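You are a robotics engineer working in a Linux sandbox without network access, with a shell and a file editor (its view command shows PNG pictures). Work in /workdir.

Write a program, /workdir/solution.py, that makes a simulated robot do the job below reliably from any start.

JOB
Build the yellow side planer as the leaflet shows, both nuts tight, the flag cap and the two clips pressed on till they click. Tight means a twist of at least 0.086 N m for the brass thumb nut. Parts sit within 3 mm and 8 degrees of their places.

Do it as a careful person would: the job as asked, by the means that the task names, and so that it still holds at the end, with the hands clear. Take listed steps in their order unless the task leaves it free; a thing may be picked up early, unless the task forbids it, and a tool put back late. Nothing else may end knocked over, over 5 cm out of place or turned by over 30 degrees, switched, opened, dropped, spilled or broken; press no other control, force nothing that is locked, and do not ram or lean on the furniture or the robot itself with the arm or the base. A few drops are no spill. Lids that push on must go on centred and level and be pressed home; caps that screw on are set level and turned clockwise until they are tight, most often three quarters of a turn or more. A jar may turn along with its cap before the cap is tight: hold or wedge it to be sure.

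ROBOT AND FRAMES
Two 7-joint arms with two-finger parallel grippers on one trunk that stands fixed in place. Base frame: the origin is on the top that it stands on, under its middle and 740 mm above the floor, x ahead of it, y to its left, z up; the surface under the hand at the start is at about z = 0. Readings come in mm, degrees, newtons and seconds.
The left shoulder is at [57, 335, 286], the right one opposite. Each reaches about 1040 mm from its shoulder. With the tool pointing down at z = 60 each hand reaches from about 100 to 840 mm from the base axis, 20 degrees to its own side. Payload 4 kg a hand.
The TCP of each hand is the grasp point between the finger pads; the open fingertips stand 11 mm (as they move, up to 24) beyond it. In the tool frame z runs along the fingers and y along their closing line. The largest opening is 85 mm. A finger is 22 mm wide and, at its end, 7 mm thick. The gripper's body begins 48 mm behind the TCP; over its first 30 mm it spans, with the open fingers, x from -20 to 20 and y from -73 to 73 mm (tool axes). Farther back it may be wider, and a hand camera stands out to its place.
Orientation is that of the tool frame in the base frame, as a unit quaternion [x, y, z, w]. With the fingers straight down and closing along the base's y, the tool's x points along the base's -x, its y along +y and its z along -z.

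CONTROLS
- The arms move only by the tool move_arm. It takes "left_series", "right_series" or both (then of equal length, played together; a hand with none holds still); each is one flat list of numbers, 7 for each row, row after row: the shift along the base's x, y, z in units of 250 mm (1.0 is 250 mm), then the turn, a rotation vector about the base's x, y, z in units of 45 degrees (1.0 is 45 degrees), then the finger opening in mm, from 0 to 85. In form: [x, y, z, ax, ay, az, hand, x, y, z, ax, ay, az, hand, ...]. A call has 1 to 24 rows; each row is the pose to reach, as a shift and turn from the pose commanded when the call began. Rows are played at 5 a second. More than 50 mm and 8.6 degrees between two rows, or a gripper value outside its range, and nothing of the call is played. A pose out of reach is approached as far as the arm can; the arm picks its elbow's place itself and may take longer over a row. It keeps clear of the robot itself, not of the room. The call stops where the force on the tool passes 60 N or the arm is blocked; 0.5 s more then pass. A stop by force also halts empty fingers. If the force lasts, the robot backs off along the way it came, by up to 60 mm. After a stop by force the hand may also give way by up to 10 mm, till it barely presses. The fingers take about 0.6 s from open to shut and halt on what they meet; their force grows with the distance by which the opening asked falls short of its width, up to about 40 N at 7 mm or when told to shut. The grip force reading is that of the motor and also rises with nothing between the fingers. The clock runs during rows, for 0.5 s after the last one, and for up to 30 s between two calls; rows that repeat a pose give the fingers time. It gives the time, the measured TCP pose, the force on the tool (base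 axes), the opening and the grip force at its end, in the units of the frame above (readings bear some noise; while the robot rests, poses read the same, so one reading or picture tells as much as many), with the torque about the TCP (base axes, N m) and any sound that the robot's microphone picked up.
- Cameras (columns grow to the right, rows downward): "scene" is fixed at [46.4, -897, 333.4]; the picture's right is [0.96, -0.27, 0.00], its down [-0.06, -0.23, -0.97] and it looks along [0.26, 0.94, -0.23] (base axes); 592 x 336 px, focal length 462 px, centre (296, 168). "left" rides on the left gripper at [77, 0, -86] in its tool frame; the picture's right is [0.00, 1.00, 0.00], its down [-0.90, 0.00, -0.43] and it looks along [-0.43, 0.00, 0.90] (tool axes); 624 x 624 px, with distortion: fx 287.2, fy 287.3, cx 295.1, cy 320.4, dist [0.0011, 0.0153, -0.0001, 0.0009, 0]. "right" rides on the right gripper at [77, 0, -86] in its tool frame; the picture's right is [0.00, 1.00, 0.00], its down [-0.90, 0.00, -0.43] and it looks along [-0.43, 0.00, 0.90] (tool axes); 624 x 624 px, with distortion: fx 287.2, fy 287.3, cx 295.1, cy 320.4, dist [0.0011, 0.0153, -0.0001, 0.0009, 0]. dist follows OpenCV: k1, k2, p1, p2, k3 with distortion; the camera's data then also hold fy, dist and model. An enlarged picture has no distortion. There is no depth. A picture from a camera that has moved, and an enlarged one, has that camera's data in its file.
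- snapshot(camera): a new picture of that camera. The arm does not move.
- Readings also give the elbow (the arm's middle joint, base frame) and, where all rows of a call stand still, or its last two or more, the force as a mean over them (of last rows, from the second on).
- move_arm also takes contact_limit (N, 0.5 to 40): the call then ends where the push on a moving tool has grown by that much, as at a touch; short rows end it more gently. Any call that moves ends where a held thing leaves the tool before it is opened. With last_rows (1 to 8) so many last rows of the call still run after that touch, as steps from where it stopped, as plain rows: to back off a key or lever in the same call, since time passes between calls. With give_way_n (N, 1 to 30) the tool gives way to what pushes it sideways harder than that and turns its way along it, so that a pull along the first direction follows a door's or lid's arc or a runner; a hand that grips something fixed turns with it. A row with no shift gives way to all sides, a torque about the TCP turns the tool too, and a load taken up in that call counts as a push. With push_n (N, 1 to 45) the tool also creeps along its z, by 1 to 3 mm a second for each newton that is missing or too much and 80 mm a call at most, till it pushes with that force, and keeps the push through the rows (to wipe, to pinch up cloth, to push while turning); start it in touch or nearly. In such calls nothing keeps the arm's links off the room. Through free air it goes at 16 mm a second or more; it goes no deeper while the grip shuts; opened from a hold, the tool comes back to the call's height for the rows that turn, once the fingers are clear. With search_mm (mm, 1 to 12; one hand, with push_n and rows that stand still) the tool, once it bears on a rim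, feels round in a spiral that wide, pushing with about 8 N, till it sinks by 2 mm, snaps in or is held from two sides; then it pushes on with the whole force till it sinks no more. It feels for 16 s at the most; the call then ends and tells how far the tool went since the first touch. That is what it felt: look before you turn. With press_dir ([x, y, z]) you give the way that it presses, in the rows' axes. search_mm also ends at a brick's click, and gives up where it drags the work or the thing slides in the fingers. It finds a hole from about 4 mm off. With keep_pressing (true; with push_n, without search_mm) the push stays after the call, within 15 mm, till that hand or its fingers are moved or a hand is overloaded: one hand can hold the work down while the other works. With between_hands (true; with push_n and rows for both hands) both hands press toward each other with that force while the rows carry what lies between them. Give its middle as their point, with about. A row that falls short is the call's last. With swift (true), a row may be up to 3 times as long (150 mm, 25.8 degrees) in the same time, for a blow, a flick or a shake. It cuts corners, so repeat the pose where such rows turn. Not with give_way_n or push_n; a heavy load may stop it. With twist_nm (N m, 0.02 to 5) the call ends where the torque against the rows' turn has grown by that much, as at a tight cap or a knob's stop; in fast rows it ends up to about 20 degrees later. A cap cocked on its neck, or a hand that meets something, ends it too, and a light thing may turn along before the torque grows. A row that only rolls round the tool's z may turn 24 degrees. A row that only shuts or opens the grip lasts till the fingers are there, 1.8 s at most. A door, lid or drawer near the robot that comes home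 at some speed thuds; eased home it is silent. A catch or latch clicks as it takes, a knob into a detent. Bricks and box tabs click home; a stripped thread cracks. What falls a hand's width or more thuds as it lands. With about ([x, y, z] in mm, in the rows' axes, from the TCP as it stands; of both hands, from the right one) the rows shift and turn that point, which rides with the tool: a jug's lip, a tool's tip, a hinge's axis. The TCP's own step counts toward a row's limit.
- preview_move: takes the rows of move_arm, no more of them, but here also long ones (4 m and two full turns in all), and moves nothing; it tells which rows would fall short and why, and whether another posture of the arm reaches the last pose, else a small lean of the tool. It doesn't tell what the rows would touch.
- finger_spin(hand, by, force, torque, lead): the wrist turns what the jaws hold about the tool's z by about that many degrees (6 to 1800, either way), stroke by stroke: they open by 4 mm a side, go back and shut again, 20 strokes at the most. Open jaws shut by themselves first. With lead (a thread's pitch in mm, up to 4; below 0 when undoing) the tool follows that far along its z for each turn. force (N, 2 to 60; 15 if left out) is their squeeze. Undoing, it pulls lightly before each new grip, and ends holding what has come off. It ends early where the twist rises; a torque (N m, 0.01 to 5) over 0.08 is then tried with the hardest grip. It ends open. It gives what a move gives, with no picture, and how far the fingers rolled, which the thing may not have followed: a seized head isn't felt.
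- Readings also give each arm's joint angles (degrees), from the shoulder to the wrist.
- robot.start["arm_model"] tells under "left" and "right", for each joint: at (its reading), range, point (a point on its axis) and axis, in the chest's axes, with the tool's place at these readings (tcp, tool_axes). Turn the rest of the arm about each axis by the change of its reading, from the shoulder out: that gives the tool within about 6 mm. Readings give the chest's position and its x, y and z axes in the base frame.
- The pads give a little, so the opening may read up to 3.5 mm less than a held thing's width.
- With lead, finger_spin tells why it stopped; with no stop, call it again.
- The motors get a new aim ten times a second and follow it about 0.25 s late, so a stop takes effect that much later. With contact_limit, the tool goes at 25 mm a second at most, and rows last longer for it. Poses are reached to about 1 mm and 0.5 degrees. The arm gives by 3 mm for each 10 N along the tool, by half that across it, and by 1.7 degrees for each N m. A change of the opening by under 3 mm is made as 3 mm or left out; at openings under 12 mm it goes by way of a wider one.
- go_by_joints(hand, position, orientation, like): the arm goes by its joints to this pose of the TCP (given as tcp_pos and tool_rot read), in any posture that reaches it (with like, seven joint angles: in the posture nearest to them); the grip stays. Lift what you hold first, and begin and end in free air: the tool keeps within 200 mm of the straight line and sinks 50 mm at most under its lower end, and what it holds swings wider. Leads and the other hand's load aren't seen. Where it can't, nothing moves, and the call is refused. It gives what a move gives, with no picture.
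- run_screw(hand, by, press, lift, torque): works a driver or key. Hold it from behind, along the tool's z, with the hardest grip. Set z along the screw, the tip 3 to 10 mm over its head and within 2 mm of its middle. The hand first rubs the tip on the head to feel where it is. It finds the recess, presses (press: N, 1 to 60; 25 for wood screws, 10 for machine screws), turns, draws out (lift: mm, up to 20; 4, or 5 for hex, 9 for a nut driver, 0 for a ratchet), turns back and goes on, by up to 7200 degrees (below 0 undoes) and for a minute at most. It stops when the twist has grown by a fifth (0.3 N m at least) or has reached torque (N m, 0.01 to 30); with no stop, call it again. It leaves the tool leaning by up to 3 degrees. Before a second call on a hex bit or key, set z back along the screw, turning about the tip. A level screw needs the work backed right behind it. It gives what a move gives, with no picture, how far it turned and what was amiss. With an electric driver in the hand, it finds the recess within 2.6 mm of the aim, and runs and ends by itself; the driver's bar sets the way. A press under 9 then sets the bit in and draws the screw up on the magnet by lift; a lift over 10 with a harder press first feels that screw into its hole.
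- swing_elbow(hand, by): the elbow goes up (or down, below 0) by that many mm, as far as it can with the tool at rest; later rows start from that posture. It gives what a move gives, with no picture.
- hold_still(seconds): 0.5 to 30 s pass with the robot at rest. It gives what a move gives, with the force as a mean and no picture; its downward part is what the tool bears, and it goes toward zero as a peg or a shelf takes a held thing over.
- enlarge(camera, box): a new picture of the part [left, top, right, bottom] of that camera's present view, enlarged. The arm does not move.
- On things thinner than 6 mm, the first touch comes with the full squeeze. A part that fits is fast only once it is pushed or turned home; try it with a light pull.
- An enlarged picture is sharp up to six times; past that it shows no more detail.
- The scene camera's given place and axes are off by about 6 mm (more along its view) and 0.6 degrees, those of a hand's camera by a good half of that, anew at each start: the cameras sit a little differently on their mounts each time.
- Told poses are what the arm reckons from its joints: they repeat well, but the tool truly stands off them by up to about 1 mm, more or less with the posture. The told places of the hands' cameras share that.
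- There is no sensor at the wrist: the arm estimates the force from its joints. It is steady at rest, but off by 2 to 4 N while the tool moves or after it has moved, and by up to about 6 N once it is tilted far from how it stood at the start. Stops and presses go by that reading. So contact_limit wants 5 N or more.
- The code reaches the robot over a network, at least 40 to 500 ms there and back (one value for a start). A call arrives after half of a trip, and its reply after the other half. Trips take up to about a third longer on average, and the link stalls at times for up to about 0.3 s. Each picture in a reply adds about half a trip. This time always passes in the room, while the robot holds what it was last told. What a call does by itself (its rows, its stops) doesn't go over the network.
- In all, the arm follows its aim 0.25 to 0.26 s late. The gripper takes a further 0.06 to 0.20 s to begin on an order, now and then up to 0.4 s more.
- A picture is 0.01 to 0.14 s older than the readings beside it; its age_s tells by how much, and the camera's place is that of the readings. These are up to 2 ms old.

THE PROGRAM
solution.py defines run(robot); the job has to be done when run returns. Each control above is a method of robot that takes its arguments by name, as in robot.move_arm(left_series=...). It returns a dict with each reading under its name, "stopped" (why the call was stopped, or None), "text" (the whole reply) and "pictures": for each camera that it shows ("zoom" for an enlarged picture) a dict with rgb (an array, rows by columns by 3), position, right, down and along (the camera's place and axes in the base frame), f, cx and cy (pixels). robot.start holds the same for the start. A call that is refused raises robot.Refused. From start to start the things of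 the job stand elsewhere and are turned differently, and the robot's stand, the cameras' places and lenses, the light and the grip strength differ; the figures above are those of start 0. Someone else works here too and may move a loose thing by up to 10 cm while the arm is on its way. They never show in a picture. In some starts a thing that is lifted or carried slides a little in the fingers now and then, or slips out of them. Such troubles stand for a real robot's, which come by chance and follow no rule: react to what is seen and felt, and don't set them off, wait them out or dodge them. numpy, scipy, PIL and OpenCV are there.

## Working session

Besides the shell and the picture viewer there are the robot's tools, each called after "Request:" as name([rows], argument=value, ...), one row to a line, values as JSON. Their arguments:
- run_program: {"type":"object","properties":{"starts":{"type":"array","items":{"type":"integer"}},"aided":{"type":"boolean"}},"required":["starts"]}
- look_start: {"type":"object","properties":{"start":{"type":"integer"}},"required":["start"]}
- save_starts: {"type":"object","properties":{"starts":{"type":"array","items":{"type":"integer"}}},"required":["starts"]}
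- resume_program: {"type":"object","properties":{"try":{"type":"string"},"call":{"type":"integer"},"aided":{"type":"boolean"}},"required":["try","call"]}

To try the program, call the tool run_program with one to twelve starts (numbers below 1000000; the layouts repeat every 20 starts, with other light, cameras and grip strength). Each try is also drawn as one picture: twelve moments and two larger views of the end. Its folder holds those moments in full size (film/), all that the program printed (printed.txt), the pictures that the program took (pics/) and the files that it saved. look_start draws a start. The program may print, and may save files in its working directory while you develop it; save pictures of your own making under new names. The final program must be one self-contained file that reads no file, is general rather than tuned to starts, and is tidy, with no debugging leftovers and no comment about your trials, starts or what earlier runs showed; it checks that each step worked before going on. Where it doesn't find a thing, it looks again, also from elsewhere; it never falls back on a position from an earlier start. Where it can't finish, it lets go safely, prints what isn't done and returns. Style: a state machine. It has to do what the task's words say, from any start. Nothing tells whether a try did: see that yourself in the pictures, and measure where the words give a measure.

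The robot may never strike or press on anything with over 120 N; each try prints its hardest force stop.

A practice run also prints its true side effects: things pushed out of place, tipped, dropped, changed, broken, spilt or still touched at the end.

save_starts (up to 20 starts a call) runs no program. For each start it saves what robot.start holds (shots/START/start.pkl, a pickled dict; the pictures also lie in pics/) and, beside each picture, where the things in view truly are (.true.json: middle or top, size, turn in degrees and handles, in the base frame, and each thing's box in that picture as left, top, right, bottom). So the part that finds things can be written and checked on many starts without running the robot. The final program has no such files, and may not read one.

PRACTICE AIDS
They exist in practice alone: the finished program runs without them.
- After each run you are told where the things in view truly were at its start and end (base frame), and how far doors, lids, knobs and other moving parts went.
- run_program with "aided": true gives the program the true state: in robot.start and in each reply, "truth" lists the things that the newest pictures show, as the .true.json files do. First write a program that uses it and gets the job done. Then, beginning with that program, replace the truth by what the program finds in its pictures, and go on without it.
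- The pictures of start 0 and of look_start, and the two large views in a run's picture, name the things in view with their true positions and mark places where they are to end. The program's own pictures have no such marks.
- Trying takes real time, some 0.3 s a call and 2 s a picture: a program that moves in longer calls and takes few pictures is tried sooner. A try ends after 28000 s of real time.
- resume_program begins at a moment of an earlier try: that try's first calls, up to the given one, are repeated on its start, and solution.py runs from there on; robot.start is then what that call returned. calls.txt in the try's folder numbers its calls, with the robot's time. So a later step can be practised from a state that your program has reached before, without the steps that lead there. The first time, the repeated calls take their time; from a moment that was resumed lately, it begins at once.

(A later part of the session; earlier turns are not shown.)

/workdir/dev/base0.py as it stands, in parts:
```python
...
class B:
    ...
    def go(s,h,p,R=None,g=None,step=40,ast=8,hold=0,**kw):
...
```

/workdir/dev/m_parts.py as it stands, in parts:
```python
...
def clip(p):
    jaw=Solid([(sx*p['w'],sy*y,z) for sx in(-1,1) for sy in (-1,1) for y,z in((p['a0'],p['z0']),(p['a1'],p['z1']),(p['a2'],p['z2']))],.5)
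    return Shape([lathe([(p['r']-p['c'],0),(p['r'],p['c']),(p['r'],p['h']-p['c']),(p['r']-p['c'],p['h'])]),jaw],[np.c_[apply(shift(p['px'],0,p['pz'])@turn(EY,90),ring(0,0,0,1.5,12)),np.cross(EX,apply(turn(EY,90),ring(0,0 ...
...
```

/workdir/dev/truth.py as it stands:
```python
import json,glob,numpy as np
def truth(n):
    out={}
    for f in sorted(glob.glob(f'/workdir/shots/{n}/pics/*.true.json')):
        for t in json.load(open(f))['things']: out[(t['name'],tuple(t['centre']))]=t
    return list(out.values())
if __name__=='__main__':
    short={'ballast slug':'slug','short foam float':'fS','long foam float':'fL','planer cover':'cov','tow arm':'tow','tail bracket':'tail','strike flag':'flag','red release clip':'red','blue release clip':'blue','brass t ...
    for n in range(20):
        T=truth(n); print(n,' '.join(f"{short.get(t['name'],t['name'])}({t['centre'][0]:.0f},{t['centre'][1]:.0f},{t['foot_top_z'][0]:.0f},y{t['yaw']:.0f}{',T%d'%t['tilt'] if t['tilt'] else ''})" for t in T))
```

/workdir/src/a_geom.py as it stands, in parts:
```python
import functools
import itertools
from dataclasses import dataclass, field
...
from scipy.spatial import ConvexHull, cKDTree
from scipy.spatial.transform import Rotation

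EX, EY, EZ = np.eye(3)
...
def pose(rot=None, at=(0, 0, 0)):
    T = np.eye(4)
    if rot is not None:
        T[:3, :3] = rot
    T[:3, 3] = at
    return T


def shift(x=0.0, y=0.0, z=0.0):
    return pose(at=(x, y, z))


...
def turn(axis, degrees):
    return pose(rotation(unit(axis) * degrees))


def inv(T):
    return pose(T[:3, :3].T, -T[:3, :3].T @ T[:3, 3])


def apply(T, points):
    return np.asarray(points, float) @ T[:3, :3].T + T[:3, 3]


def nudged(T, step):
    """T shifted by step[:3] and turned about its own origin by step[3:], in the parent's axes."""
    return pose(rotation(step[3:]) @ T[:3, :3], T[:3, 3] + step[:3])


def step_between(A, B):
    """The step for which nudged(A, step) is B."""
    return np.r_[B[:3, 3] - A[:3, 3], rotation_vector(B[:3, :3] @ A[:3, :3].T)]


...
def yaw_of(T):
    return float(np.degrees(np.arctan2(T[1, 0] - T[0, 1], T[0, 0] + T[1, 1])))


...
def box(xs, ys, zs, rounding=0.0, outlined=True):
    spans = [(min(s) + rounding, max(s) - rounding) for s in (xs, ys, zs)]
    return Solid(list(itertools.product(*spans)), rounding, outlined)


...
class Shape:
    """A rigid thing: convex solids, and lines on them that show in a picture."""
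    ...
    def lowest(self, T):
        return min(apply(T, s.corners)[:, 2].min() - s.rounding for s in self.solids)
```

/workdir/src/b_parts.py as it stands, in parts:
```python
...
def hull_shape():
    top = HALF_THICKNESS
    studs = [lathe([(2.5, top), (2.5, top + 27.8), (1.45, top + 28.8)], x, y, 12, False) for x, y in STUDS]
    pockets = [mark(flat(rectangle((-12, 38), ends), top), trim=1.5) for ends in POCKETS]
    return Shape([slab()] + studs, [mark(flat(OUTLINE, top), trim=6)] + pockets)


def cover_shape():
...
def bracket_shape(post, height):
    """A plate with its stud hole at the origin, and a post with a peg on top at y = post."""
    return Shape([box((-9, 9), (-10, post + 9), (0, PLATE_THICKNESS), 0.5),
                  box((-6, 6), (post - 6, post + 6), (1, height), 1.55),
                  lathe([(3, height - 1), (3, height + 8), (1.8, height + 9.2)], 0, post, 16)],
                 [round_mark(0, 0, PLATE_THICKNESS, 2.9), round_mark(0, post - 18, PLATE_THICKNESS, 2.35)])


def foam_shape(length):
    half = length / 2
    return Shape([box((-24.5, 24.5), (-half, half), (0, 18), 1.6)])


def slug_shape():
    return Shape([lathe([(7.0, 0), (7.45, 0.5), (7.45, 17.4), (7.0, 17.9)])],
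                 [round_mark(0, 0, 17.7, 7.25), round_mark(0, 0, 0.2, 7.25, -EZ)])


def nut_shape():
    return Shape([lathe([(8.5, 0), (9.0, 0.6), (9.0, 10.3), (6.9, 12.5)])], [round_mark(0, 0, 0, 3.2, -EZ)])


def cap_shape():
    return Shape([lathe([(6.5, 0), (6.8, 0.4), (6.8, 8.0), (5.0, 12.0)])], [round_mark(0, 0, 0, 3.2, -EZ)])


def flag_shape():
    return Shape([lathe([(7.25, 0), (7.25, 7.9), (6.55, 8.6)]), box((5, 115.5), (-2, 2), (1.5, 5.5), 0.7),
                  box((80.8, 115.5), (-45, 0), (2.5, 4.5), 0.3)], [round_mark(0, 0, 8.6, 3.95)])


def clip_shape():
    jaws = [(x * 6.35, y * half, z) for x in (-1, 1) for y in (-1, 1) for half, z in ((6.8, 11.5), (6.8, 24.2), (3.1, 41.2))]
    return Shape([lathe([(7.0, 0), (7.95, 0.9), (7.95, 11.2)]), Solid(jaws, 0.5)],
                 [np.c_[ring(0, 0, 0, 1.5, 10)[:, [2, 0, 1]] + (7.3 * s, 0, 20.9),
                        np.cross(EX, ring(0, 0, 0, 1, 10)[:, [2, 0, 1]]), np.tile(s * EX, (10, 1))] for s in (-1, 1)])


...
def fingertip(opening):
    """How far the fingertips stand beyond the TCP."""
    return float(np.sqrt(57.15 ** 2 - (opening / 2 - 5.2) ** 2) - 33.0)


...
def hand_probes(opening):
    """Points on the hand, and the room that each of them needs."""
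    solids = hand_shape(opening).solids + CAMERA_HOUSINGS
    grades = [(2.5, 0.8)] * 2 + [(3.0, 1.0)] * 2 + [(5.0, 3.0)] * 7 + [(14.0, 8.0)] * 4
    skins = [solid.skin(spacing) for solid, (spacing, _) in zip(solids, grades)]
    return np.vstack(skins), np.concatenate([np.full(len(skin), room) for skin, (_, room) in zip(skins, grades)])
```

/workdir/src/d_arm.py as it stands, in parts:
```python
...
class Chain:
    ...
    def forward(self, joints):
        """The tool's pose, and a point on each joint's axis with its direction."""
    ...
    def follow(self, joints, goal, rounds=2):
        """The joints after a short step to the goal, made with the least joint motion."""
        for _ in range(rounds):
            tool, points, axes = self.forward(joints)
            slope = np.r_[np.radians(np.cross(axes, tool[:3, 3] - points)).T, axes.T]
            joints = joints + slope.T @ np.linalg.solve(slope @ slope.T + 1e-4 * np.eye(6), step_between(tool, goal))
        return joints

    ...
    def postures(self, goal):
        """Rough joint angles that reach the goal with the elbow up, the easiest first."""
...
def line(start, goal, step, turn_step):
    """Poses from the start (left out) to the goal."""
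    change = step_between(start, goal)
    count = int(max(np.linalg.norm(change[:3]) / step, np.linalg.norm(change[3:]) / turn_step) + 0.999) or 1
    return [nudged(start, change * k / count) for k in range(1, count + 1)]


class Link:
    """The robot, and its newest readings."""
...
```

View /workdir/v/a.png

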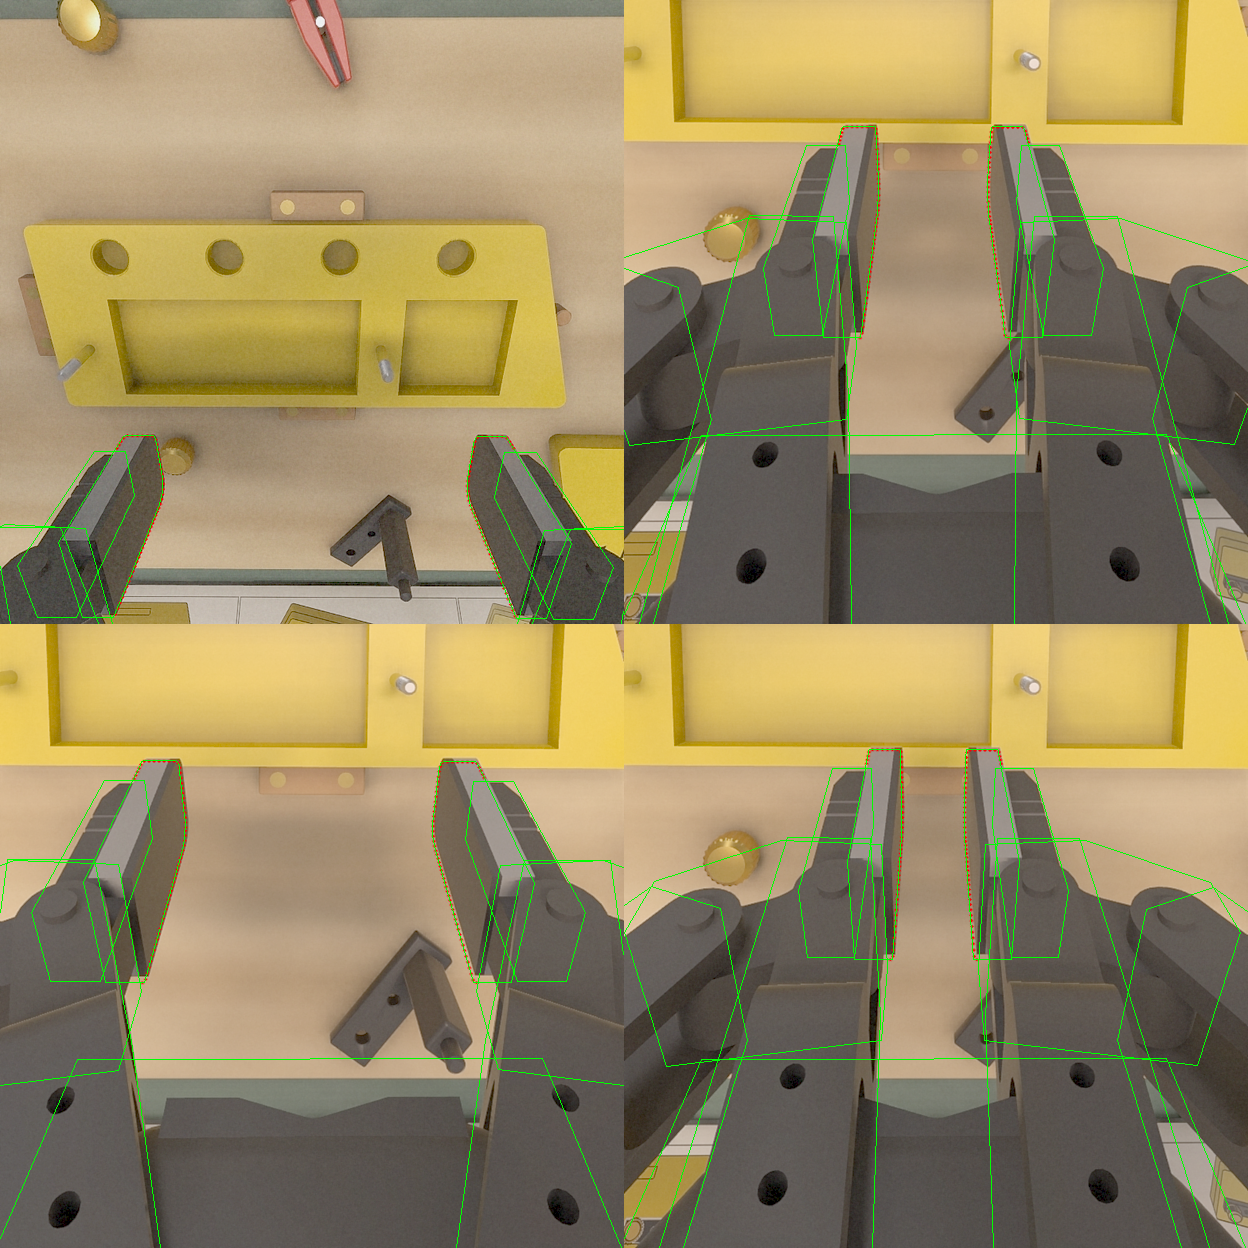

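```bash
cd /workdir && cat > src/e_kinds.py <<'E'


# ---------------------------------------------------------------- how each kind of part lies, is held and goes on

@dataclass(eq=False)
class Grip:
    tool: np.ndarray        # the tool's pose in the part's frame
    width: float
    cost: float


def grips(anchors, yaws, width, insets, tilts=range(-180, 180, 15), cost=0.0):
    """Grips that put an anchor on the pads' middle line, an inset behind the fingertips.

    With no yaw and no tilt the tool points down the part's z and closes along its y.
    """
    found = []
    for anchor, yaw, tilt, inset in itertools.product(anchors, yaws, tilts, insets):
        tool = shift(*anchor) @ turn(EZ, yaw) @ turn(EY, 180 + tilt) @ shift(z=inset - fingertip(width - 2))
        found.append(Grip(tool, width, cost + 0.25 * abs(inset - insets[0]) / 2))
    return found


@dataclass(eq=False)
class Kind:
    name: str
    shape: Shape
    colour: str
    grips: list
    rests: list                     # the turns in which it lies on a top, the usual one first
    symmetry: int = 1               # in how many turns about its z it looks the same
    engages: float = 10.0           # how far above its seat it meets what guides it
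    drops: float = 0.0              # from how far above its seat it may be let go
    squeeze: float = 85.0           # by how much the opening asked falls short of its width
    steepest: float = 62.0          # how far the tool may lean as it is set in place


UPRIGHT, ON_SIDE, UPSIDE_DOWN = np.eye(4), turn(EY, 90), turn(EY, 180)
ROUND = 24
ALL_ROUND = range(0, 360, 360 // ROUND)
ACROSS_X, ACROSS_Y = (90, 270), (0, 180)


def foam_kind(name, length):
    places = (0, -10, 10) if length < 60 else (0,)
    holds = [g for y in places for g in grips([(0, y, 14)], ACROSS_X, 49, (3, 6, 9), range(-15, 46, 15), abs(y) / 25)]
    if length < 60:
        holds += [g for x in places for g in grips([(x, 0, 14)], ACROSS_Y, 49, (3, 6, 9), range(-15, 46, 15), abs(x) / 25)]
    return Kind(name, foam_shape(length), "white", holds, [UPRIGHT], 4 if length < 60 else 2, drops=6, squeeze=3)


def bracket_kind(name, post, height):
    holds = grips([(0, post, min(height - 8, 30))], ACROSS_X, 12, (7, 4))
    holds += grips([(0, post, min(height - 8, 30))], ACROSS_Y, 12, (7, 4), cost=1.0)
    return Kind(name, bracket_shape(post, height), "black", holds,
                [UPRIGHT, turn(EY, 90), turn(EY, -90), turn(EX, -90)], engages=16, drops=2, steepest=35)


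SLUG = Kind("slug", slug_shape(), "grey",
            grips([(0, 0, 14)], ALL_ROUND, 15, (3, 6)) + grips([(0, 0, 9)], ALL_ROUND, 15, (5, 3), cost=0.3),
            [UPRIGHT, ON_SIDE], ROUND, drops=6)
LONG_FOAM, SHORT_FOAM = foam_kind("long foam float", 114), foam_kind("short foam float", 49)
COVER = Kind("cover", cover_shape(), "yellow", grips([(-30, -8, 21)], ACROSS_X, 10, (6,), (0, 15)), [UPRIGHT],
             engages=29, steepest=20)
TOW_ARM, TAIL_BRACKET = bracket_kind("tow arm", 38, 49.5), bracket_kind("tail bracket", 36, 21.2)
NUT = Kind("thumb nut", nut_shape(), "brass", grips([(0, 0, 7)], ALL_ROUND, 18, (4.5, 2.5)),
           [UPRIGHT, UPSIDE_DOWN, ON_SIDE], ROUND, engages=11, steepest=3)
FLAG = Kind("flag", flag_shape(), "orange", grips([(0, 0, 5)], ACROSS_Y, 14.5, (3.5, 2), range(-15, 31, 15)), [UPRIGHT],
            engages=18, drops=3, steepest=20)
CAP = Kind("flag cap", cap_shape(), "black", grips([(0, 0, 5.5)], ALL_ROUND, 13.5, (4, 2)),
           [UPRIGHT, UPSIDE_DOWN, ON_SIDE], ROUND, steepest=20)
RED_CLIP, BLUE_CLIP = (Kind(f"{colour} clip", clip_shape(), colour,
                            grips([(0, 0, 16)], ACROSS_Y, 15, (4, 2, 7)) + grips([(0, 0, 28)], ACROSS_X, 14, (12,), (0,)),
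                            [ON_SIDE, UPRIGHT], 2, engages=9.5) for colour in ("red", "blue"))
HULL = Kind("hull", hull_shape(), "yellow", [], [UPRIGHT])

DECK = 2 * HALF_THICKNESS           # the cover's top, in the hull's frame
POCKET_FLOOR = HALF_THICKNESS - POCKET_DEPTH


@dataclass(eq=False)
class Step:
    kind: Kind
    seat: np.ndarray        # in the hull's frame
    way: str = "set"        # "set", "screw" or "press"


STEPS = [Step(SLUG, shift(x, y, POCKET_FLOOR + 1)) for x, y in SLUG_HOLES] + [
    Step(LONG_FOAM, shift(13, np.mean(POCKETS[0]), POCKET_FLOOR)),
    Step(SHORT_FOAM, shift(13, np.mean(POCKETS[1]), POCKET_FLOOR)),
    Step(COVER, shift(z=HALF_THICKNESS)),
    Step(TOW_ARM, shift(*STUDS[0], DECK)),
    Step(TAIL_BRACKET, shift(*STUDS[1], DECK)),
    Step(NUT, shift(*STUDS[0], DECK + PLATE_THICKNESS), "screw"),
    Step(NUT, shift(*STUDS[1], DECK + PLATE_THICKNESS), "screw"),
    Step(FLAG, shift(*PIVOT, DECK)),
    Step(CAP, shift(*PIVOT, DECK + 9), "press"),
    Step(RED_CLIP, shift(STUDS[0][0], STUDS[0][1] + 38, DECK + 49.5), "press"),
    Step(BLUE_CLIP, shift(STUDS[1][0], STUDS[1][1] + 36, DECK + 21.2), "press")]
E
cat > src/f_world.py <<'E'


# ---------------------------------------------------------------- what stands where

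class Pillar(Solid):
    """A solid with all that lies under it: a hand that is clear of it can come straight down."""

    def __init__(self, corners, rounding=0.0):
        corners = np.asarray(corners, float)
        super().__init__(np.vstack([corners, corners * (1, 1, 0) - 60 * EZ]), rounding)
        self.low, self.high = self.corners.min(axis=0) - rounding, self.corners.max(axis=0) + rounding


class Thing:
    def __init__(self, kind, T):
        self.kind = kind
        self.pose = T
        self.pillars = [Pillar(apply(T, solid.corners), solid.rounding) for solid in kind.shape.solids]

    @property
    def middle(self):
        skin = self.kind.shape.skin()
        return apply(self.pose, (skin.min(axis=0) + skin.max(axis=0)) / 2)


ROOMY = 4.0     # more spare room than this is not worth having


def spare_room(pillars, points, needs):
    """By how much the tightest of the points has more room than it needs."""
    reach = np.max(needs) + ROOMY
    low, high = points.min(axis=0) - reach, points.max(axis=0) + reach
    spare = min(ROOMY, float((points[:, 2] - needs).min()))
    for pillar in pillars:
        if (pillar.low < high).all() and (pillar.high > low).all():
            near = np.flatnonzero(points[:, 2] < pillar.high[2] + reach)
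            near = near[((points[near] > pillar.low - reach) & (points[near] < pillar.high + reach)).all(axis=1)]
            if len(near):
                spare = min(spare, float((pillar.gap(points[near]) - needs[near]).min()))
    return spare


def hand_room(pillars, tool, opening):
    points, needs = hand_probes(round(opening))
    return spare_room(pillars, apply(tool, points), needs)


BOARD = Shape([box((-120, 180), (-380, 380), (-BOARD_TOP, 0))])         # in the hull's frame, as is the next
JIG = Shape([box((-58, 58), (-22, 22), (-1, 10)), box((-22, 22), (-138, 118), (-1, 10))])


class World:
    """The hull in its jig, the parts that are on it, and the loose ones."""

    def __init__(self, hull):
        self.loose = []
        self.built = []             # things, with their poses in the hull's frame
        self.clutter = []           # pillars for what is no part of the job
        self.set_hull(hull)

    def set_hull(self, T):
        self.hull = Thing(HULL, T)
        self.built = [(Thing(thing.kind, T @ seat), seat) for thing, seat in self.built]
        self.bench = [Pillar(apply(T, solid.corners)) for solid in BOARD.solids + JIG.solids]
        leaflet = [(x, y, z - BOARD_TOP) for x, z in ((192, 0), (390, 272), (420, 272)) for y in (-270, 260)]
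        self.bench.append(Pillar(apply(T, leaflet)))

    def add_built(self, kind, seat):
        self.built.append((Thing(kind, self.hull.pose @ seat), seat))

    def pillars(self, without=None):
        things = [self.hull] + [thing for thing, _ in self.built] + self.loose
        return self.bench + self.clutter + [p for thing in things if thing is not without for p in thing.pillars]

    def ground(self, points):
        """The height of the board or the mat under the points."""
        local = apply(inv(self.hull.pose), points) * (1, 1, 0) - EZ
        return np.where(BOARD.gap(np.reshape(local, (-1, 3))) < 0, BOARD_TOP, 0.0)
E
cat > src/g_plan.py <<'E'


# ---------------------------------------------------------------- planning a pick and its place

LOOK_HEIGHT = 110.0         # over a grip, from where the part is looked at
WALLS = (730.0, 570.0)      # x and y that the arms stay short of
MAST = np.r_[[(0, 0, 25, 58), (35, 0, 100, 45), (-35, 0, 100, 50)], np.linspace((-5, 0, 120, 32), (-190, 0, 760, 32), 17)]
COLUMN = np.array([(0, 0, z, 52) for z in range(0, 201, 25)] + [(0, 0, 250, 72), (0, 0, 295, 72)], float)
BONE = 50.0


@dataclass(eq=False)
class Goal:
    """Where a part is to be set."""
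    pose: np.ndarray
    engages: float = 0.0
    drops: float = 0.0
    steepest: float = 55.0
    stroke: float = 0.0         # how far the hand has to be free to roll there, to either side
    cost: float = 0.0


@dataclass(eq=False)
class Plan:
    arm: Arm
    grip: Grip
    goal: Goal
    opening: float
    early: float                # how far above the goal the part is let go
    joints: np.ndarray          # at LOOK_HEIGHT over the grip


def raised(T, by):
    return shift(z=by) @ T


def lean(tool):
    return float(np.degrees(np.arccos(np.clip(-tool[2, 2], -1, 1))))


def parked(arm):
    """Joint angles that keep an arm high and out of the other one's way."""
    return arm.chain.signs * (30 if arm.chain.shoulder[1] > 0 else -55, -8, 0, 98, 0, 90, 0)


class Planner:
    def __init__(self, world, arms):
        self.world = world
        self.arms = arms
        columns = [COLUMN + np.r_[arm.chain.shoulder[:2], 0, 0] for arm in arms]
        self.balls = {}
        for arm, other in (arms, arms[::-1]):
            bones = other.chain.bones(parked(other))
            hand = apply(other.chain.forward(parked(other))[0], [(0, 0, -110), (0, 0, -30)])
            self.balls[arm] = np.vstack([MAST, *columns, np.c_[bones, np.full(len(bones), BONE)], np.c_[hand, (105, 80)]])

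    def fits(self, arm, joints, pillars, load=np.zeros((0, 3))):
        """Whether the arm, its hand and the load (points in the tool's frame) keep clear of the robot and the room."""
        bones, balls = arm.chain.bones(joints), self.balls[arm]
        hand = apply(arm.chain.forward(joints)[0], np.vstack([hand_probes(40)[0][::12], load]))
        upper_arm = np.c_[bones[:5], np.full(5, BONE)]
        return bool((cdist(bones[3:], balls[:, :3]) - balls[:, 3]).min() > BONE + 15
                    and (cdist(hand, np.r_[balls, upper_arm][:, :3]) - np.r_[balls, upper_arm][:, 3]).min() > 10
                    and (bones[:, :2] + BONE < WALLS).all() and (hand[:, :2] < WALLS).all()
                    and spare_room(pillars, bones[3:], np.full(len(bones) - 3, BONE + 10)) >= 0)

    def glide(self, arm, joints, poses, pillars):
        """The joints after rows through the poses, or None if the arm would not get through."""
        for k, goal in enumerate(poses):
            before, joints = joints, arm.chain.follow(joints, goal)
            if np.abs(joints - before).max() > 22 or arm.chain.strain(joints) == np.inf:
                return None
            if (len(poses) - 1 - k) % 2 == 0 and not self.fits(arm, joints, pillars):
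                return None
        return joints

    def route(self, arm, joints, start, goal, pillars, load):
        """A low way up from the start, across, and down to the goal: its poses and the last joints, or None."""
        points = np.vstack([hand_probes(30)[0][::5], load])
        needs = np.full(len(points), 12.0)
        for height in max(start[2, 3] + 25, goal[2, 3]) + np.arange(0, 180, 20):
            first, last = (raised(T, height - T[2, 3]) for T in (start, goal))
            if min(spare_room(pillars, apply(T, points), needs) for T in (first, last)) < 0:
                continue
            up = line(start, first, 25, 5)
            lifted = self.glide(arm, joints, up, pillars)
            if lifted is None:
                return None
            ends = sorted(arm.chain.postures(last), key=lambda entry: entry[0] + np.linalg.norm(entry[1] - lifted) / 60)
            too_low = False
            for _, end in ends[:2]:
                across = self.sweep(arm.chain, lifted, end, first, last)
                if any(spare_room(pillars, apply(T, points), needs) < 0 for T in across):
                    too_low = True
                    continue
                rest = across + line(last, goal, 25, 5)
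                arrived = self.glide(arm, lifted, rest, pillars)
                if arrived is not None:
                    return up + rest, arrived
            if not too_low:
                return None
        return None

    @staticmethod
    def sweep(chain, joints, end, first, last):
        """Level poses from first to last, near the way that the joints would take the tool."""
        count = int(np.abs(end - joints).max() / 3) + 1
        poses = [chain.forward(joints + (end - joints) * k / count)[0] for k in range(count + 1)]
        slips = step_between(poses[0], first), step_between(poses[-1], last)
        kept = [first]
        for k, T in enumerate(poses[1:], 1):
            T = nudged(T, slips[0] * (1 - k / count) + slips[1] * k / count)
            T[2, 3] = last[2, 3]
            if k == count or np.linalg.norm(step_between(kept[-1], T) / (25, 25, 25, 5, 5, 5)) > 0.55:
                kept += line(kept[-1], T, 30, 6)
        return kept[1:]

    def pick_cost(self, thing, grip):
        """What speaks against taking the thing so, and the opening to come down with."""
        tool = thing.pose @ grip.tool
        others = self.world.pillars(without=thing)
        shut = hand_room(others, tool, grip.width)
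        best = (np.inf, 0.0)
        for gap in (6.0, 4.0, 9.0, 2.5) if shut >= 0 else ():
            opening = grip.width + 2 * gap
            spare = min(shut + 2, hand_room(others, tool, opening) + 1, hand_room(thing.pillars, tool, opening) + 2)
            if spare >= 2:
                best = min(best, (max(0.0, 4.5 - spare) * 0.3 + abs(gap - 6) * 0.05, opening))
            if best[0] < 0.2:
                break
        return best

    def place_cost(self, thing, grip, goal):
        """What speaks against setting the thing down so, and how far above the goal it has to be let go."""
        others = self.world.pillars(without=thing)
        for early in np.arange(0, goal.drops + 0.5, 1.0):
            tool = raised(goal.pose @ grip.tool, early)
            spare = min(hand_room(others, tool @ turn(EZ, roll), grip.width + gap)
                        for gap in (0, 8) for roll in np.arange(-goal.stroke, goal.stroke + 1, 15))
            if spare >= 0:
                return 0.2 * early + 0.1 * max(0.0, 2 - spare), early
        return np.inf, 0.0

    def check(self, arm, thing, grip, goal, early):
        """The joints over the grip from which the arm gets through the whole pick and place, or None."""
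        pick, place = thing.pose @ grip.tool, raised(goal.pose @ grip.tool, early)
        over, hover = raised(pick, LOOK_HEIGHT), raised(place, goal.engages + 15 - early)
        pillars = self.world.pillars(without=thing)
        load = apply(inv(grip.tool), thing.kind.shape.skin(6.0))
        for _, rough in arm.chain.postures(pick)[:3]:
            low = arm.chain.follow(rough, pick, 4)
            high = self.fits(arm, low, pillars) and self.glide(arm, low, line(pick, over, 25, 5), pillars)
            if high is False or high is None:
                continue
            way = self.route(arm, low, pick, hover, pillars, load)
            end = way and self.glide(arm, way[1], line(hover, place, 25, 5), pillars)
            if end is not None and abs(end[6]) + goal.stroke < 170:
                return high
        return None

    def plan(self, thing, goals, barred=()):
        """The cheapest way to take the thing and set it at one of the goals, with its cost; or None."""
        strains, picks, places = {}, {}, {}

        def key(T):
            return np.round(T[:3] * (50, 50, 50, 2)).astype(int).tobytes()

        def strain(arm, tool):
            if (arm, key(tool)) not in strains:
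                strains[arm, key(tool)] = min([entry[0] for entry in arm.chain.postures(tool)], default=np.inf)
            return strains[arm, key(tool)]

        queue = []
        for grip in thing.kind.grips:
            pick = thing.pose @ grip.tool
            if lean(pick) > 55 or abs(pick[2, 1]) > 0.45 or pick[2, 0] < -0.45:
                continue
            for arm in self.arms:
                if any(arm is a and np.linalg.norm(step_between(pick, T)) < 12 for a, T in barred):
                    continue
                first = (grip.cost + strain(arm, pick) + (lean(pick) / 35) ** 2 + 4 * abs(pick[2, 1])
                         + max(0.0, np.linalg.norm(pick[:2, 3] - arm.chain.shoulder[:2]) - 480) / 200)
                for goal in goals if first < np.inf else ():
                    place = goal.pose @ grip.tool
                    if lean(place) <= goal.steepest and abs(place[2, 1]) < 0.05:
                        turned = np.linalg.norm(step_between(pick, place)[3:])
                        cost = first + goal.cost + strain(arm, place) + (lean(place) / 45) ** 2 + turned / 400
                        if cost < np.inf:
                            queue.append((cost, len(queue), arm, grip, goal, None))
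        heapq.heapify(queue)
        failures = collections.Counter()
        while queue and failures.total() < 80:
            cost, order, arm, grip, goal, details = heapq.heappop(queue)
            if details is None:
                if grip not in picks:
                    picks[grip] = self.pick_cost(thing, grip)
                if picks[grip][0] == np.inf:
                    continue
                place = key(goal.pose @ grip.tool)
                if place not in places:
                    places[place] = self.place_cost(thing, grip, goal)
                if places[place][0] < np.inf:
                    heapq.heappush(queue, (cost + picks[grip][0] + places[place][0], order, arm, grip, goal,
                                           (picks[grip][1], places[place][1])))
            elif failures[arm, grip] < 2:
                joints = self.check(arm, thing, grip, goal, details[1])
                if joints is not None:
                    return cost, Plan(arm, grip, goal, *details, joints)
                failures[arm, grip] += 1
        return None

    def seats(self, step):
        kind = step.kind
        return [Goal(self.world.hull.pose @ step.seat @ turn(EZ, 360 * k / kind.symmetry), kind.engages, kind.drops,
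                     kind.steepest, 45.0 if step.way == "screw" else 0.0) for k in range(kind.symmetry)]
E
python3 - <<'E'
s=open('/workdir/src/a_geom.py').read()
s=s.replace("import functools\n","import collections\nimport functools\nimport heapq\n").replace("from scipy.spatial.transform","from scipy.spatial.distance import cdist\nfrom scipy.spatial.transform")
open('/workdir/src/a_geom.py','w').write(s)
E
cat > dev/fromtruth.py <<'E'
KIND_OF={'ballast slug':SLUG,'short foam float':SHORT_FOAM,'long foam float':LONG_FOAM,'planer cover':COVER,'tow arm':TOW_ARM,'tail bracket':TAIL_BRACKET,'strike flag':FLAG,'red release clip':RED_CLIP,'blue release clip':BLUE_CLIP,'brass thumb nut':NUT,'flag cap':CAP,'planer hull':HULL}
def thing_of(t):
    k=KIND_OF.get(t['name'])
    if k is None: return None
    sk=k.shape.skin();mid=(sk.min(0)+sk.max(0))/2;y=t['yaw'];tl=t['tilt']
    if k in(RED_CLIP,BLUE_CLIP): R=turn(EZ,y+CLIP_YAW)@turn(EY,tl)
    elif k in(SLUG,CAP,NUT): R=turn(EZ,y+90)@turn(EY,tl)
    else:
        R=turn(EZ,y+90)
        if tl: R=turn(EY,-tl if t['centre'][0]<300 else tl)@R
    return Thing(k,shift(*t['centre'])@R@shift(*-mid))
CLIP_YAW=-90
E
cat > dev/t_plan.py <<'E'
from lib import *
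exec(open('dev/fromtruth.py').read())
from truth import truth
import time
class R:
    Refused=Exception
def setup(n):
    r=R();r.start=pickle.load(open(f'shots/{n}/start.pkl','rb'));link=Link(r);arms=[Arm(link,h) for h in('left','right')]
    th=[x for x in map(thing_of,[t for t in truth(n) if 'yaw' in t]) if x]
    c=[t for t in truth(n) if t['name']=='strike flag'][0]['centre']
    w=World(shift(round(c[0]-47,-1),c[1]+254,18));w.loose=[x for x in th if x.kind is not HULL]
    return w,arms,Planner(w,arms)
if __name__=='__main__':
  for n in map(int,sys.argv[1:]):
    w,arms,P=setup(n);out=[]
    for st in STEPS:
        t0=time.time();c=[(P.plan(t,P.seats(st)),t) for t in w.loose if t.kind is st.kind]
        if not c: w.add_built(st.kind,st.seat);continue
        ok=sorted([x for x in c if x[0]],key=lambda x:x[0][0])
        if not ok: out.append(f'**{st.kind.name[:6]} NONE {c[0][1].middle.round()} {time.time()-t0:.0f}s**');t=c[0][1]
        else:
            (cost,p),t=ok[0];out.append(f"{st.kind.name[:4]}:{p.arm.name[0]} c{cost:.1f} l{lean(t.pose@p.grip.tool):.0f}/{lean(p.goal.pose@p.grip.tool):.0f} e{p.early:.0f} o{p.opening-p.grip.width:.0f} {time.time()-t0:.0f}s")
        w.loose.remove(t);w.add_built(st.kind,st.seat)
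    print(n,' | '.join(out),flush=True)
E
export OMP_NUM_THREADS=1; python3 - <<'E'
import sys;sys.path.insert(0,'dev')
from t_plan import *
w,_,_=setup(0)
for t in w.loose: print(t.kind.name,t.pose[:3,3],t.pose[:3,2],yaw_of(t.pose))
E
time python3 dev/t_plan.py 0 1
```

```text
slug [190.   150.     0.05] [0. 0. 1.] -84.0
slug [196.   221.     0.05] [0. 0. 1.] 100.0
slug [282.   214.    18.05] [0. 0. 1.] 152.0
short foam float [335. 300.  18.] [0. 0. 1.] 0.0
long foam float [335. 180.  18.] [0. 0. 1.] 0.0
cover [448.  211.   17.5] [0. 0. 1.] 179.0
tow arm [486.77 -19.13  18.65] [0. 0. 1.] 52.99999999999999
tail bracket [ 508.34 -292.96   19.1 ] [0. 0. 1.] 125.00000000000001
flag [ 395.88 -239.88   26.7 ] [0. 0. 1.] -90.0
red clip [195.11 -47.82  25.  ] [0.91 0.42 0.  ] 25.000000000000004
blue clip [ 276.54 -417.47   25.36] [ 0.36  0.93 -0.02] 69.0
thumb nut [ 413.   -118.     18.75] [0. 0. 1.] 4.0
thumb nut [ 212.   -125.     18.75] [0. 0. 1.] -153.0
flag cap [152. -14.   0.] [0. 0. 1.] -103.00000000000001
0 slug:r c0.2 l0/0 e0 o12 7s | slug:l c0.6 l0/0 e0 o12 6s | **slug NONE [196. 221.   9.] 4s** | long:l c0.9 l0/0 e4 o12 0s | shor:l c0.7 l0/0 e0 o12 1s | cove:l c0.8 l0/0 e0 o12 0s | tow :l c0.3 l0/0 e0 o12 0s | tail:r c0.4 l0/0 e0 o12 0s | **thumb  NONE [ 413. -118.   25.] 2s** | thum:l c0.1 l0/0 e0 o12 1s | flag:r c0.4 l0/0 e0 o12 0s | flag:l c0.3 l0/0 e0 o12 1s | red :r c3.9 l30/60 e0 o12 0s | blue:l c5.3 l31/60 e0 o12 0s
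1 slug:l c0.1 l0/0 e0 o12 7s | slug:l c0.1 l0/0 e0 o12 5s | slug:l c0.2 l0/0 e0 o12 4s | slug:r c0.6 l0/0 e0 o12 2s | long:r c4.1 l30/30 e4 o5 1s | shor:l c0.7 l0/0 e0 o12 1s | cove:l c0.3 l0/0 e0 o12 0s | tow :r c0.4 l0/0 e0 o12 0s | tail:r c0.5 l0/0 e0 o12 0s | **thumb  NONE [415.  44.  25.] 2s** | thum:l c0.8 l0/0 e0 o12 1s | flag:r c0.4 l0/0 e0 o12 0s | **flag c NONE [ 200. -132.    6.] 1s** | **red cl NONE [ 198. -248.   18.] 0s** | **blue c NONE [ 167. -292.    7.] 0s**
real	0m47.918s
user	0m47.734s
sys	0m0.071s
```

```bash
cd /workdir && export OMP_NUM_THREADS=1 && cat > dev/t_why.py <<'E'
from t_plan import *
def why(n,name,at=None):
    w,arms,P=setup(n)
    for st in STEPS:
        c=[t for t in w.loose if t.kind is st.kind]
        if st.kind.name==name: break
        if c: w.loose.remove(c[0])
        w.add_built(st.kind,st.seat)
    t=min(c,key=lambda t:np.linalg.norm(t.middle[:2]-at)) if at else c[0]
    log=collections.Counter()
    og=P.glide;of=P.fits
    def glide(arm,joints,poses,pillars):
        for k,goal in enumerate(poses):
            b,joints=joints,arm.chain.follow(joints,goal)
            if np.abs(joints-b).max()>22: log[arm.name,'jump',len(poses)>8]+=1;return None
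            if arm.chain.strain(joints)==np.inf: log[arm.name,'limit',int(np.argmin(np.minimum(joints-arm.chain.limits[:,0],arm.chain.limits[:,1]-joints)))+1,len(poses)>8]+=1;return None
            if (len(poses)-1-k)%2==0 and not P.fits(arm,joints,pillars): return None
        return joints
    def fits(arm,joints,pillars):
        r=of(arm,joints,pillars)
        if not r:
            bones,balls=arm.chain.bones(joints),P.balls[arm];hand=apply(arm.chain.forward(joints)[0],hand_probes(40)[0][::12])
            a=cdist(bones[3:],balls[:,:3])-balls[:,3];B=np.r_[balls,np.c_[bones[:5],np.full(5,BONE)]];b=cdist(hand,B[:,:3])-B[:,3]
            log[arm.name,'fits',('bone',tuple(balls[a.min(0).argmin(),:3].round().tolist())) if a.min()<BONE+15 else ('hand',tuple(B[b.min(0).argmin(),:3].round(-1).tolist())) if b.min()<10 else 'wall/pillar']+=1
        return r
    P.glide=glide;P.fits=fits
    op=P.pick_cost;ol=P.place_cost
    def pc(*a): r=op(*a);log['pick',r[0]<np.inf]+=1;return r
    def lc(*a): r=ol(*a);log['place',r[0]<np.inf]+=1;return r
    P.pick_cost=pc;P.place_cost=lc
    r=P.plan(t,P.seats(st));print(n,name,t.middle,r and r[0]);[print('   ',k,v) for k,v in log.most_common(12)]
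    return w,P,t,st
if __name__=='__main__':
    why(0,'slug',(196,221));why(1,'flag cap');why(1,'blue clip')
    w,P,t,st=why(0,'thumb nut')
    g=[g for g in NUT.grips if lean(g.tool)<1][0]
    for yaw in range(0,181,15): print(yaw,[round(hand_room(w.pillars(),w.hull.pose@st.seat@turn(EZ,yaw)@g.tool,o),1) for o in(18,26)],end=';')
E
python3 dev/t_why.py
```

```text
0 slug [196. 221.   9.] None
    ('pick', False) 435
    ('place', np.True_) 135
    ('place', False) 106
    ('right', 'fits', ('bone', (60.0, 330.0, 295.0))) 24
    ('right', 'fits', ('bone', (60.0, 330.0, 250.0))) 24
    ('pick', True) 17
    ('right', 'fits', ('bone', (-109.0, 0.0, 480.0))) 6
    ('right', 'fits', ('bone', (-98.0, 0.0, 440.0))) 4
    ('right', 'fits', ('bone', (-121.0, 0.0, 520.0))) 2
1 flag cap [ 200. -132.    6.] None
    ('pick', False) 144
1 blue clip [ 167. -292.    7.] None
    ('left', 'fits', ('bone', (60.0, -330.0, 250.0))) 6
    ('pick', False) 5
    ('place', np.True_) 2
    ('pick', True) 1
0 thumb nut [ 413. -118.   25.] None
    ('pick', True) 48
    ('place', False) 48
0 [-5.5, -5.2];15 [-4.9, -4.9];30 [-5.1, -4.0];45 [-1.1, -2.8];60 [1.2, 2.2];75 [1.8, 2.2];90 [1.8, 3.2];105 [1.8, 2.2];120 [1.2, 2.2];135 [-1.1, -2.8];150 [-5.1, -4.0];165 [-4.9, -4.9];180 [-5.5, -5.2];
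```

```bash
cd /workdir && export OMP_NUM_THREADS=1 && python3 - <<'E'
s=open('/workdir/src/g_plan.py').read()
i=s.index("    def plan(self, thing, goals");
s=s[:i]+'''    def plan(self, thing, goals, barred=(), dearest=12.0):
        """The cheapest way to take the thing and set it at one of the goals, or None.

        `barred` lists arms with tool poses at which a pick has failed.
        """
        strains, picks, places, failures = {}, {}, {}, collections.Counter()
        queue, order = [], itertools.count()

        def key(T):
            return np.round(T[:3] * (50, 50, 50, 2)).astype(int).tobytes()

        def strain(arm, tool):
            if (arm, key(tool)) not in strains:
                strains[arm, key(tool)] = min([entry[0] for entry in arm.chain.postures(tool)], default=np.inf)
            return strains[arm, key(tool)]

        def push(cost, stage, *arguments):
            if cost < dearest:
                heapq.heappush(queue, (cost, next(order), stage, arguments))

        def reach_pick(cost, arm, grip):
            pick = thing.pose @ grip.tool
            if not any(arm is a and np.linalg.norm(step_between(pick, T)) < 12 for a, T in barred):
                far = max(0.0, np.linalg.norm(pick[:2, 3] - arm.chain.shoulder[:2]) - 480) / 200
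                push(cost + strain(arm, pick) + far, clear_pick, arm, grip)

        def clear_pick(cost, arm, grip):
            if grip not in picks:
                picks[grip] = self.pick_cost(thing, grip)
            for goal in goals if picks[grip][0] < np.inf else ():
                place = goal.pose @ grip.tool
                if lean(place) <= goal.steepest and abs(place[2, 1]) < 0.05 and not (goal.stroke and grip.aside):
                    turned = np.linalg.norm(step_between(thing.pose, goal.pose)[3:])
                    push(cost + picks[grip][0] + goal.cost + (lean(place) / 50) ** 2 + turned / 400, clear_place, arm, grip, goal)

        def clear_place(cost, arm, grip, goal):
            place = goal.pose @ grip.tool
            if strain(arm, place) < np.inf:
                if key(place) not in places:
                    places[key(place)] = self.place_cost(thing, grip, goal)
                push(cost + strain(arm, place) + places[key(place)][0], confirm, arm, grip, goal, places[key(place)][1])

        def confirm(cost, arm, grip, goal, early):
            marks = (arm, grip), (arm, key(goal.pose @ grip.tool))
            if max(failures[m] for m in marks) < 2:
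                joints = self.check(arm, thing, grip, goal, early)
                if joints is not None:
                    return Plan(arm, thing, grip, goal, picks[grip][1], early, joints, cost)
                failures.update(marks)
            return None

        for grip in thing.kind.grips:
            pick = thing.pose @ grip.tool
            if lean(pick) < 55 and abs(pick[2, 1]) < 0.45 and pick[2, 0] > -0.45:
                for arm in self.arms:
                    push(grip.cost + (lean(pick) / 35) ** 2 + 4 * abs(pick[2, 1]), reach_pick, arm, grip)
        while queue and failures.total() < 200:
            cost, _, stage, arguments = heapq.heappop(queue)
            plan = stage(cost, *arguments)
            if plan:
                return plan
        return None

    def seats(self, step):
        kind = step.kind
        return [Goal(self.world.hull.pose @ step.seat @ turn(EZ, 360 * k / kind.symmetry), kind.engages, kind.drops,
                     kind.steepest, STROKE if step.way == "screw" else 0.0) for k in range(kind.symmetry)]

    def free_spots(self, thing, count=3):
        """Places on the board with much room around them, for the thing to be set down and taken anew."""
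        pillars = [p for p in self.world.pillars(without=thing) if p.high[2] > BOARD_TOP + 2]
        grid = apply(self.world.hull.pose, [(x, y, 3) for x in range(-60, 121, 15) for y in range(-300, 301, 15)])
        room = np.min([p.gap(grid) for p in pillars], axis=0)
        size = np.ptp(thing.kind.shape.skin(), axis=0).max() / 2
        bases = cdist(grid[:, :2], [arm.chain.shoulder[:2] for arm in self.arms]).min(axis=1)
        worth = np.minimum(room - size, 55) - np.abs(bases - 400) / 6
        spots = []
        for k in np.argsort(-worth):
            if len(spots) < count and room[k] > size + 12 and all(np.linalg.norm(grid[k] - s) > 80 for s in spots):
                spots.append(grid[k])
        return spots

    def stopovers(self, thing, rest):
        """Goals at which the thing lies in that rest on a free spot."""
        shape, goals = thing.kind.shape, []
        middle = apply(inv(thing.pose), thing.middle)
        for rank, spot in enumerate(self.free_spots(thing)):
            for yaw in range(0, 360, 30):
                T = shift(*spot) @ turn(EZ, yaw) @ rest @ shift(*-middle)
                goals.append(Goal(raised(T, BOARD_TOP - shape.lowest(T)), drops=1.0, cost=0.3 * rank))
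        return goals

    def by_stopover(self, thing, seats, barred=()):
        """A plan that sets the thing down where it can be taken to its seat, or else is one turn nearer to that."""
        fallback = None
        for rest in thing.kind.rests:
            goals = self.stopovers(thing, rest)
            for _ in range(8):
                plan = self.plan(thing, goals, barred)
                if plan is None:
                    break
                moved = Thing(thing.kind, plan.goal.pose)
                with self.world.supposing(thing, moved):
                    if self.plan(moved, seats, dearest=7.0):
                        return plan
                if fallback is None and rest[2, 2] > thing.pose[2, 2] + 0.5:
                    fallback = plan
                goals = [g for g in goals if np.linalg.norm(step_between(g.pose, plan.goal.pose)[3:]) > 35]
        return fallback
'''
s=s.replace('''    arm: Arm
    grip: Grip''','''    arm: Arm
    thing: Thing
    grip: Grip''').replace('''    joints: np.ndarray          # at LOOK_HEIGHT over the grip
''','''    joints: np.ndarray          # at LOOK_HEIGHT over the grip
    cost: float
''').replace("BONE = 50.0\n","BONE = 50.0\nSTROKE = 30.0               # how far the hand rolls to either side as it turns a nut\n")
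open('/workdir/src/g_plan.py','w').write(s)
s=open('/workdir/src/e_kinds.py').read()
s=s.replace('''    width: float
    cost: float
''','''    width: float
    aside: float            # how far off the pads' middle line the part is held
    cost: float
''')
i=s.index("def grips(");j=s.index("@dataclass(eq=False)\nclass Kind")
s=s[:i]+'''TILTS = [base + tilt for base in (0, 90, 180, 270) for tilt in (-30, -20, -10, 0, 10, 20, 30, 37, 45, 53)]


def grips(anchors, yaws, width, insets, tilts=TILTS, asides=(0,), cost=0.0):
    """Grips that hold an anchor an inset behind the fingertips, and aside of the pads' middle line.

    With no yaw and no tilt the tool points down the part's z and closes along its y.
    """
    found = []
    for anchor, yaw, tilt, inset, aside in itertools.product(anchors, yaws, tilts, insets, asides):
        tool = shift(*anchor) @ turn(EZ, yaw) @ turn(EY, 180 + tilt) @ shift(aside, 0, inset - fingertip(width - 2))
        found.append(Grip(tool, width, aside, cost + abs(inset - insets[0]) / 8 + abs(aside) / 8))
    return found


'''+s[j:]
s=s.replace("ACROSS_X, ACROSS_Y = (90, 270), (0, 180)\n","ACROSS_X, ACROSS_Y = (90, 270), (0, 180)\nASIDES = (0, -5, 5)\n")
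s=s.replace("range(-15, 46, 15), abs(y) / 25)","TILTS[1:8], cost=abs(y) / 25)").replace("range(-15, 46, 15), abs(x) / 25)","TILTS[1:8], cost=abs(x) / 25)")
s=s.replace("grips([(0, 0, 14)], ALL_ROUND, 15, (3, 6)) + grips([(0, 0, 9)], ALL_ROUND, 15, (5, 3), cost=0.3)","grips([(0, 0, 14)], ALL_ROUND, 15, (3, 6), asides=ASIDES) + grips([(0, 0, 9)], ALL_ROUND, 15, (5, 3), cost=0.5)")
s=s.replace("ALL_ROUND, 18, (4.5, 2.5))","ALL_ROUND, 18, (4.5, 2.5), asides=ASIDES)").replace("ALL_ROUND, 13.5, (4, 2))","ALL_ROUND, 13.5, (4, 2), asides=ASIDES)")
open('/workdir/src/e_kinds.py','w').write(s)
s=open('/workdir/src/f_world.py').read()
s=s.replace('''    def pillars(self, without=None):''','''    @contextlib.contextmanager
    def supposing(self, thing, moved):
        """The world as it would be with a loose thing moved."""
        loose = self.loose
        self.loose = [moved if t is thing else t for t in loose]
        try:
            yield
        finally:
            self.loose = loose

    def pillars(self, without=None):''')
open('/workdir/src/f_world.py','w').write(s)
s=open('/workdir/src/a_geom.py').read()
s=s.replace("import functools\n","import contextlib\nimport functools\n")
open('/workdir/src/a_geom.py','w').write(s)
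s=open('/workdir/dev/fromtruth.py').read()
s=s.replace("R=turn(EZ,y+90)@turn(EY,tl)","R=turn(EZ,y+90)@turn(EY,tl) if tl else np.eye(4)").replace("    return Thing(k,shift(*t['centre'])@R@shift(*-mid))","    T=shift(*t['centre'])@R@shift(*-mid)\n    if not tl and k is not FLAG: T[2,3]=t['foot_top_z'][0]\n    return Thing(k,T)")
open('/workdir/dev/fromtruth.py','w').write(s)
s=open('/workdir/dev/t_plan.py').read()
i=s.index("        ok=sorted");j=s.index("        w.loose.remove(t)")
s=s[:i]+'''        ok=sorted([x for x in c if x[0]],key=lambda x:x[0].cost)
        d=lambda p:f"{p.arm.name[0]} c{p.cost:.1f} l{lean(p.thing.pose@p.grip.tool):.0f}/{lean(p.goal.pose@p.grip.tool):.0f}"+(f" e{p.early:.0f}" if p.early else '')+(f" a" if p.grip.aside else '')
        if not ok:
            t=c[0][1];p=P.by_stopover(t,P.seats(st))
            out.append(f'**{st.kind.name[:6]} {"via "+d(p) if p else "NONE"} {t.middle.round()} {time.time()-t0:.0f}s**')
        else:
            p,t=ok[0]
            if p.cost>1.2 or time.time()-t0>3: out.append(f"{st.kind.name[:6]}:{d(p)} {time.time()-t0:.0f}s")
'''+s[j:]
open('/workdir/dev/t_plan.py','w').write(s)
E
(python3 dev/t_plan.py 0 1 2 3 4 5 6 7 8 9 > /tmp/p1.txt &  python3 dev/t_plan.py 10 11 12 13 14 15 16 17 18 19 > /tmp/p2.txt; wait); cat /tmp/p1.txt /tmp/p2.txt
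```

```text
0 red cl:r c3.6 l30/60 0s | blue c:l c5.0 l31/60 0s
1 long f:r c4.0 l30/30 e4 1s | **red cl via l c2.1 l5/30 [ 198. -248.   18.] 1s** | **blue c via l c1.1 l9/10 [ 167. -292.    7.] 1s**
2 slug:l c0.2 l0/0 5s | slug:r c0.9 l10/10 4s | thumb :r c0.3 l0/0 5s | **thumb  NONE [ 112. -255.    6.] 12s** | red cl:l c3.5 l31/60 0s | **blue c via r c1.4 l19/20 [ 176. -424.   25.] 1s**
3 **red cl via l c1.3 l16/20 [149. -71.  18.] 1s** | **blue c via l c1.4 l1/0 [ 221. -340.   25.] 1s**
4 red cl:r c3.8 l31/60 0s | **blue c NONE [ 193. -380.   16.] 0s**
5 long f:l c1.3 l10/10 e4 0s | flag c:l c1.8 l0/0 a 1s | red cl:l c3.7 l31/60 0s | **blue c NONE [ 150. -337.    7.] 1s**
6 **flag c NONE [ 151. -316.    6.] 9s** | **red cl NONE [ 193. -249.    8.] 0s** | **blue c via r c0.4 l11/10 [ 291. -399.   25.] 1s**
7 short :l c3.2 l30/30 e3 3s | red cl:r c3.6 l31/60 0s | **blue c via r c0.4 l9/10 [ 288. -330.   25.] 1s**
8 **red cl via r c0.8 l9/10 [ 251. -254.   25.] 1s** | blue c:r c4.1 l39/53 0s
9 thumb :l c0.3 l0/0 4s | **thumb  via l c1.0 l0/0 a [398.  19.  24.] 5s** | red cl:l c3.7 l31/60 0s | **blue c via l c1.2 l2/0 [ 221. -319.   25.] 1s**
10 slug:r c0.6 l0/0 8s | slug:l c0.9 l20/20 e1 8s | slug:r c1.8 l0/0 a 7s | **slug NONE [201. 349.   9.] 11s** | **red cl via r c0.4 l1/0 [259. -56.  25.] 1s** | **blue c NONE [ 199. -363.    8.] 0s**
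11 slug:r c1.3 l0/0 a 1s | red cl:r c3.6 l31/60 0s | **blue c NONE [ 186. -329.    7.] 0s**
12 slug:l c0.2 l0/0 6s | slug:r c0.3 l0/0 6s | slug:r c0.5 l0/0 5s | slug:r c2.0 l20/20 a 5s | short :r c1.8 l10/10 e3 2s | **red cl via l c0.8 l1/0 [ 216. -253.   25.] 0s** | **blue c NONE [ 142. -378.    7.] 0s**
13 short :r c1.6 l0/0 1s | **red cl via l c0.8 l1/0 [ 171. -245.    7.] 0s** | **blue c NONE [ 185. -378.    7.] 0s**
14 slug:r c0.5 l0/0 3s | slug:r c1.4 l0/0 3s | slug:r c1.5 l0/0 a 1s | thumb :r c0.5 l0/0 3s | red cl:l c3.7 l32/60 0s | **blue c via l c1.8 l11/10 [ 184. -371.    7.] 1s**
15 slug:l c0.1 l0/0 4s | slug:l c0.1 l0/0 4s | slug:r c1.5 l10/10 4s | **slug via r c1.0 l10/10 [176. 277.   7.] 6s** | long f:r c1.5 l0/10 e4 0s | short :l c1.3 l10/10 e1 1s | **flag c NONE [177. -78.   7.] 10s** | **red cl via r c0.4 l9/10 [ 316. -238.   25.] 0s** | blue c:r c4.1 l31/60 0s
16 long f:l c1.4 l10/10 e5 0s | short :r c1.3 l5/20 e3 1s | thumb :r c0.3 l0/0 3s | **thumb  via r c0.8 l10/10 [ 252. -396.   24.] 3s** | **blue c via r c0.4 l10/10 [ 233. -517.   25.] 1s**
17 slug:r c0.5 l0/0 6s | slug:r c0.7 l0/0 6s | slug:l c0.9 l10/10 5s | **slug NONE [152. 287.   9.] 10s** | long f:l c1.4 l10/10 e4 0s | **red cl NONE [ 128. -269.    7.] 2s** | **blue c via l c1.4 l1/0 [ 223. -353.   25.] 1s**
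18 thumb :r c0.3 l0/0 3s | red cl:r c3.9 l31/60 0s | **blue c via l c1.2 l1/0 [ 235. -326.   25.] 1s**
19 **red cl via l c1.1 l1/0 [ 218. -307.   25.] 0s** | **blue c via r c1.3 l21/20 [ 223. -386.   25.] 1s**
```

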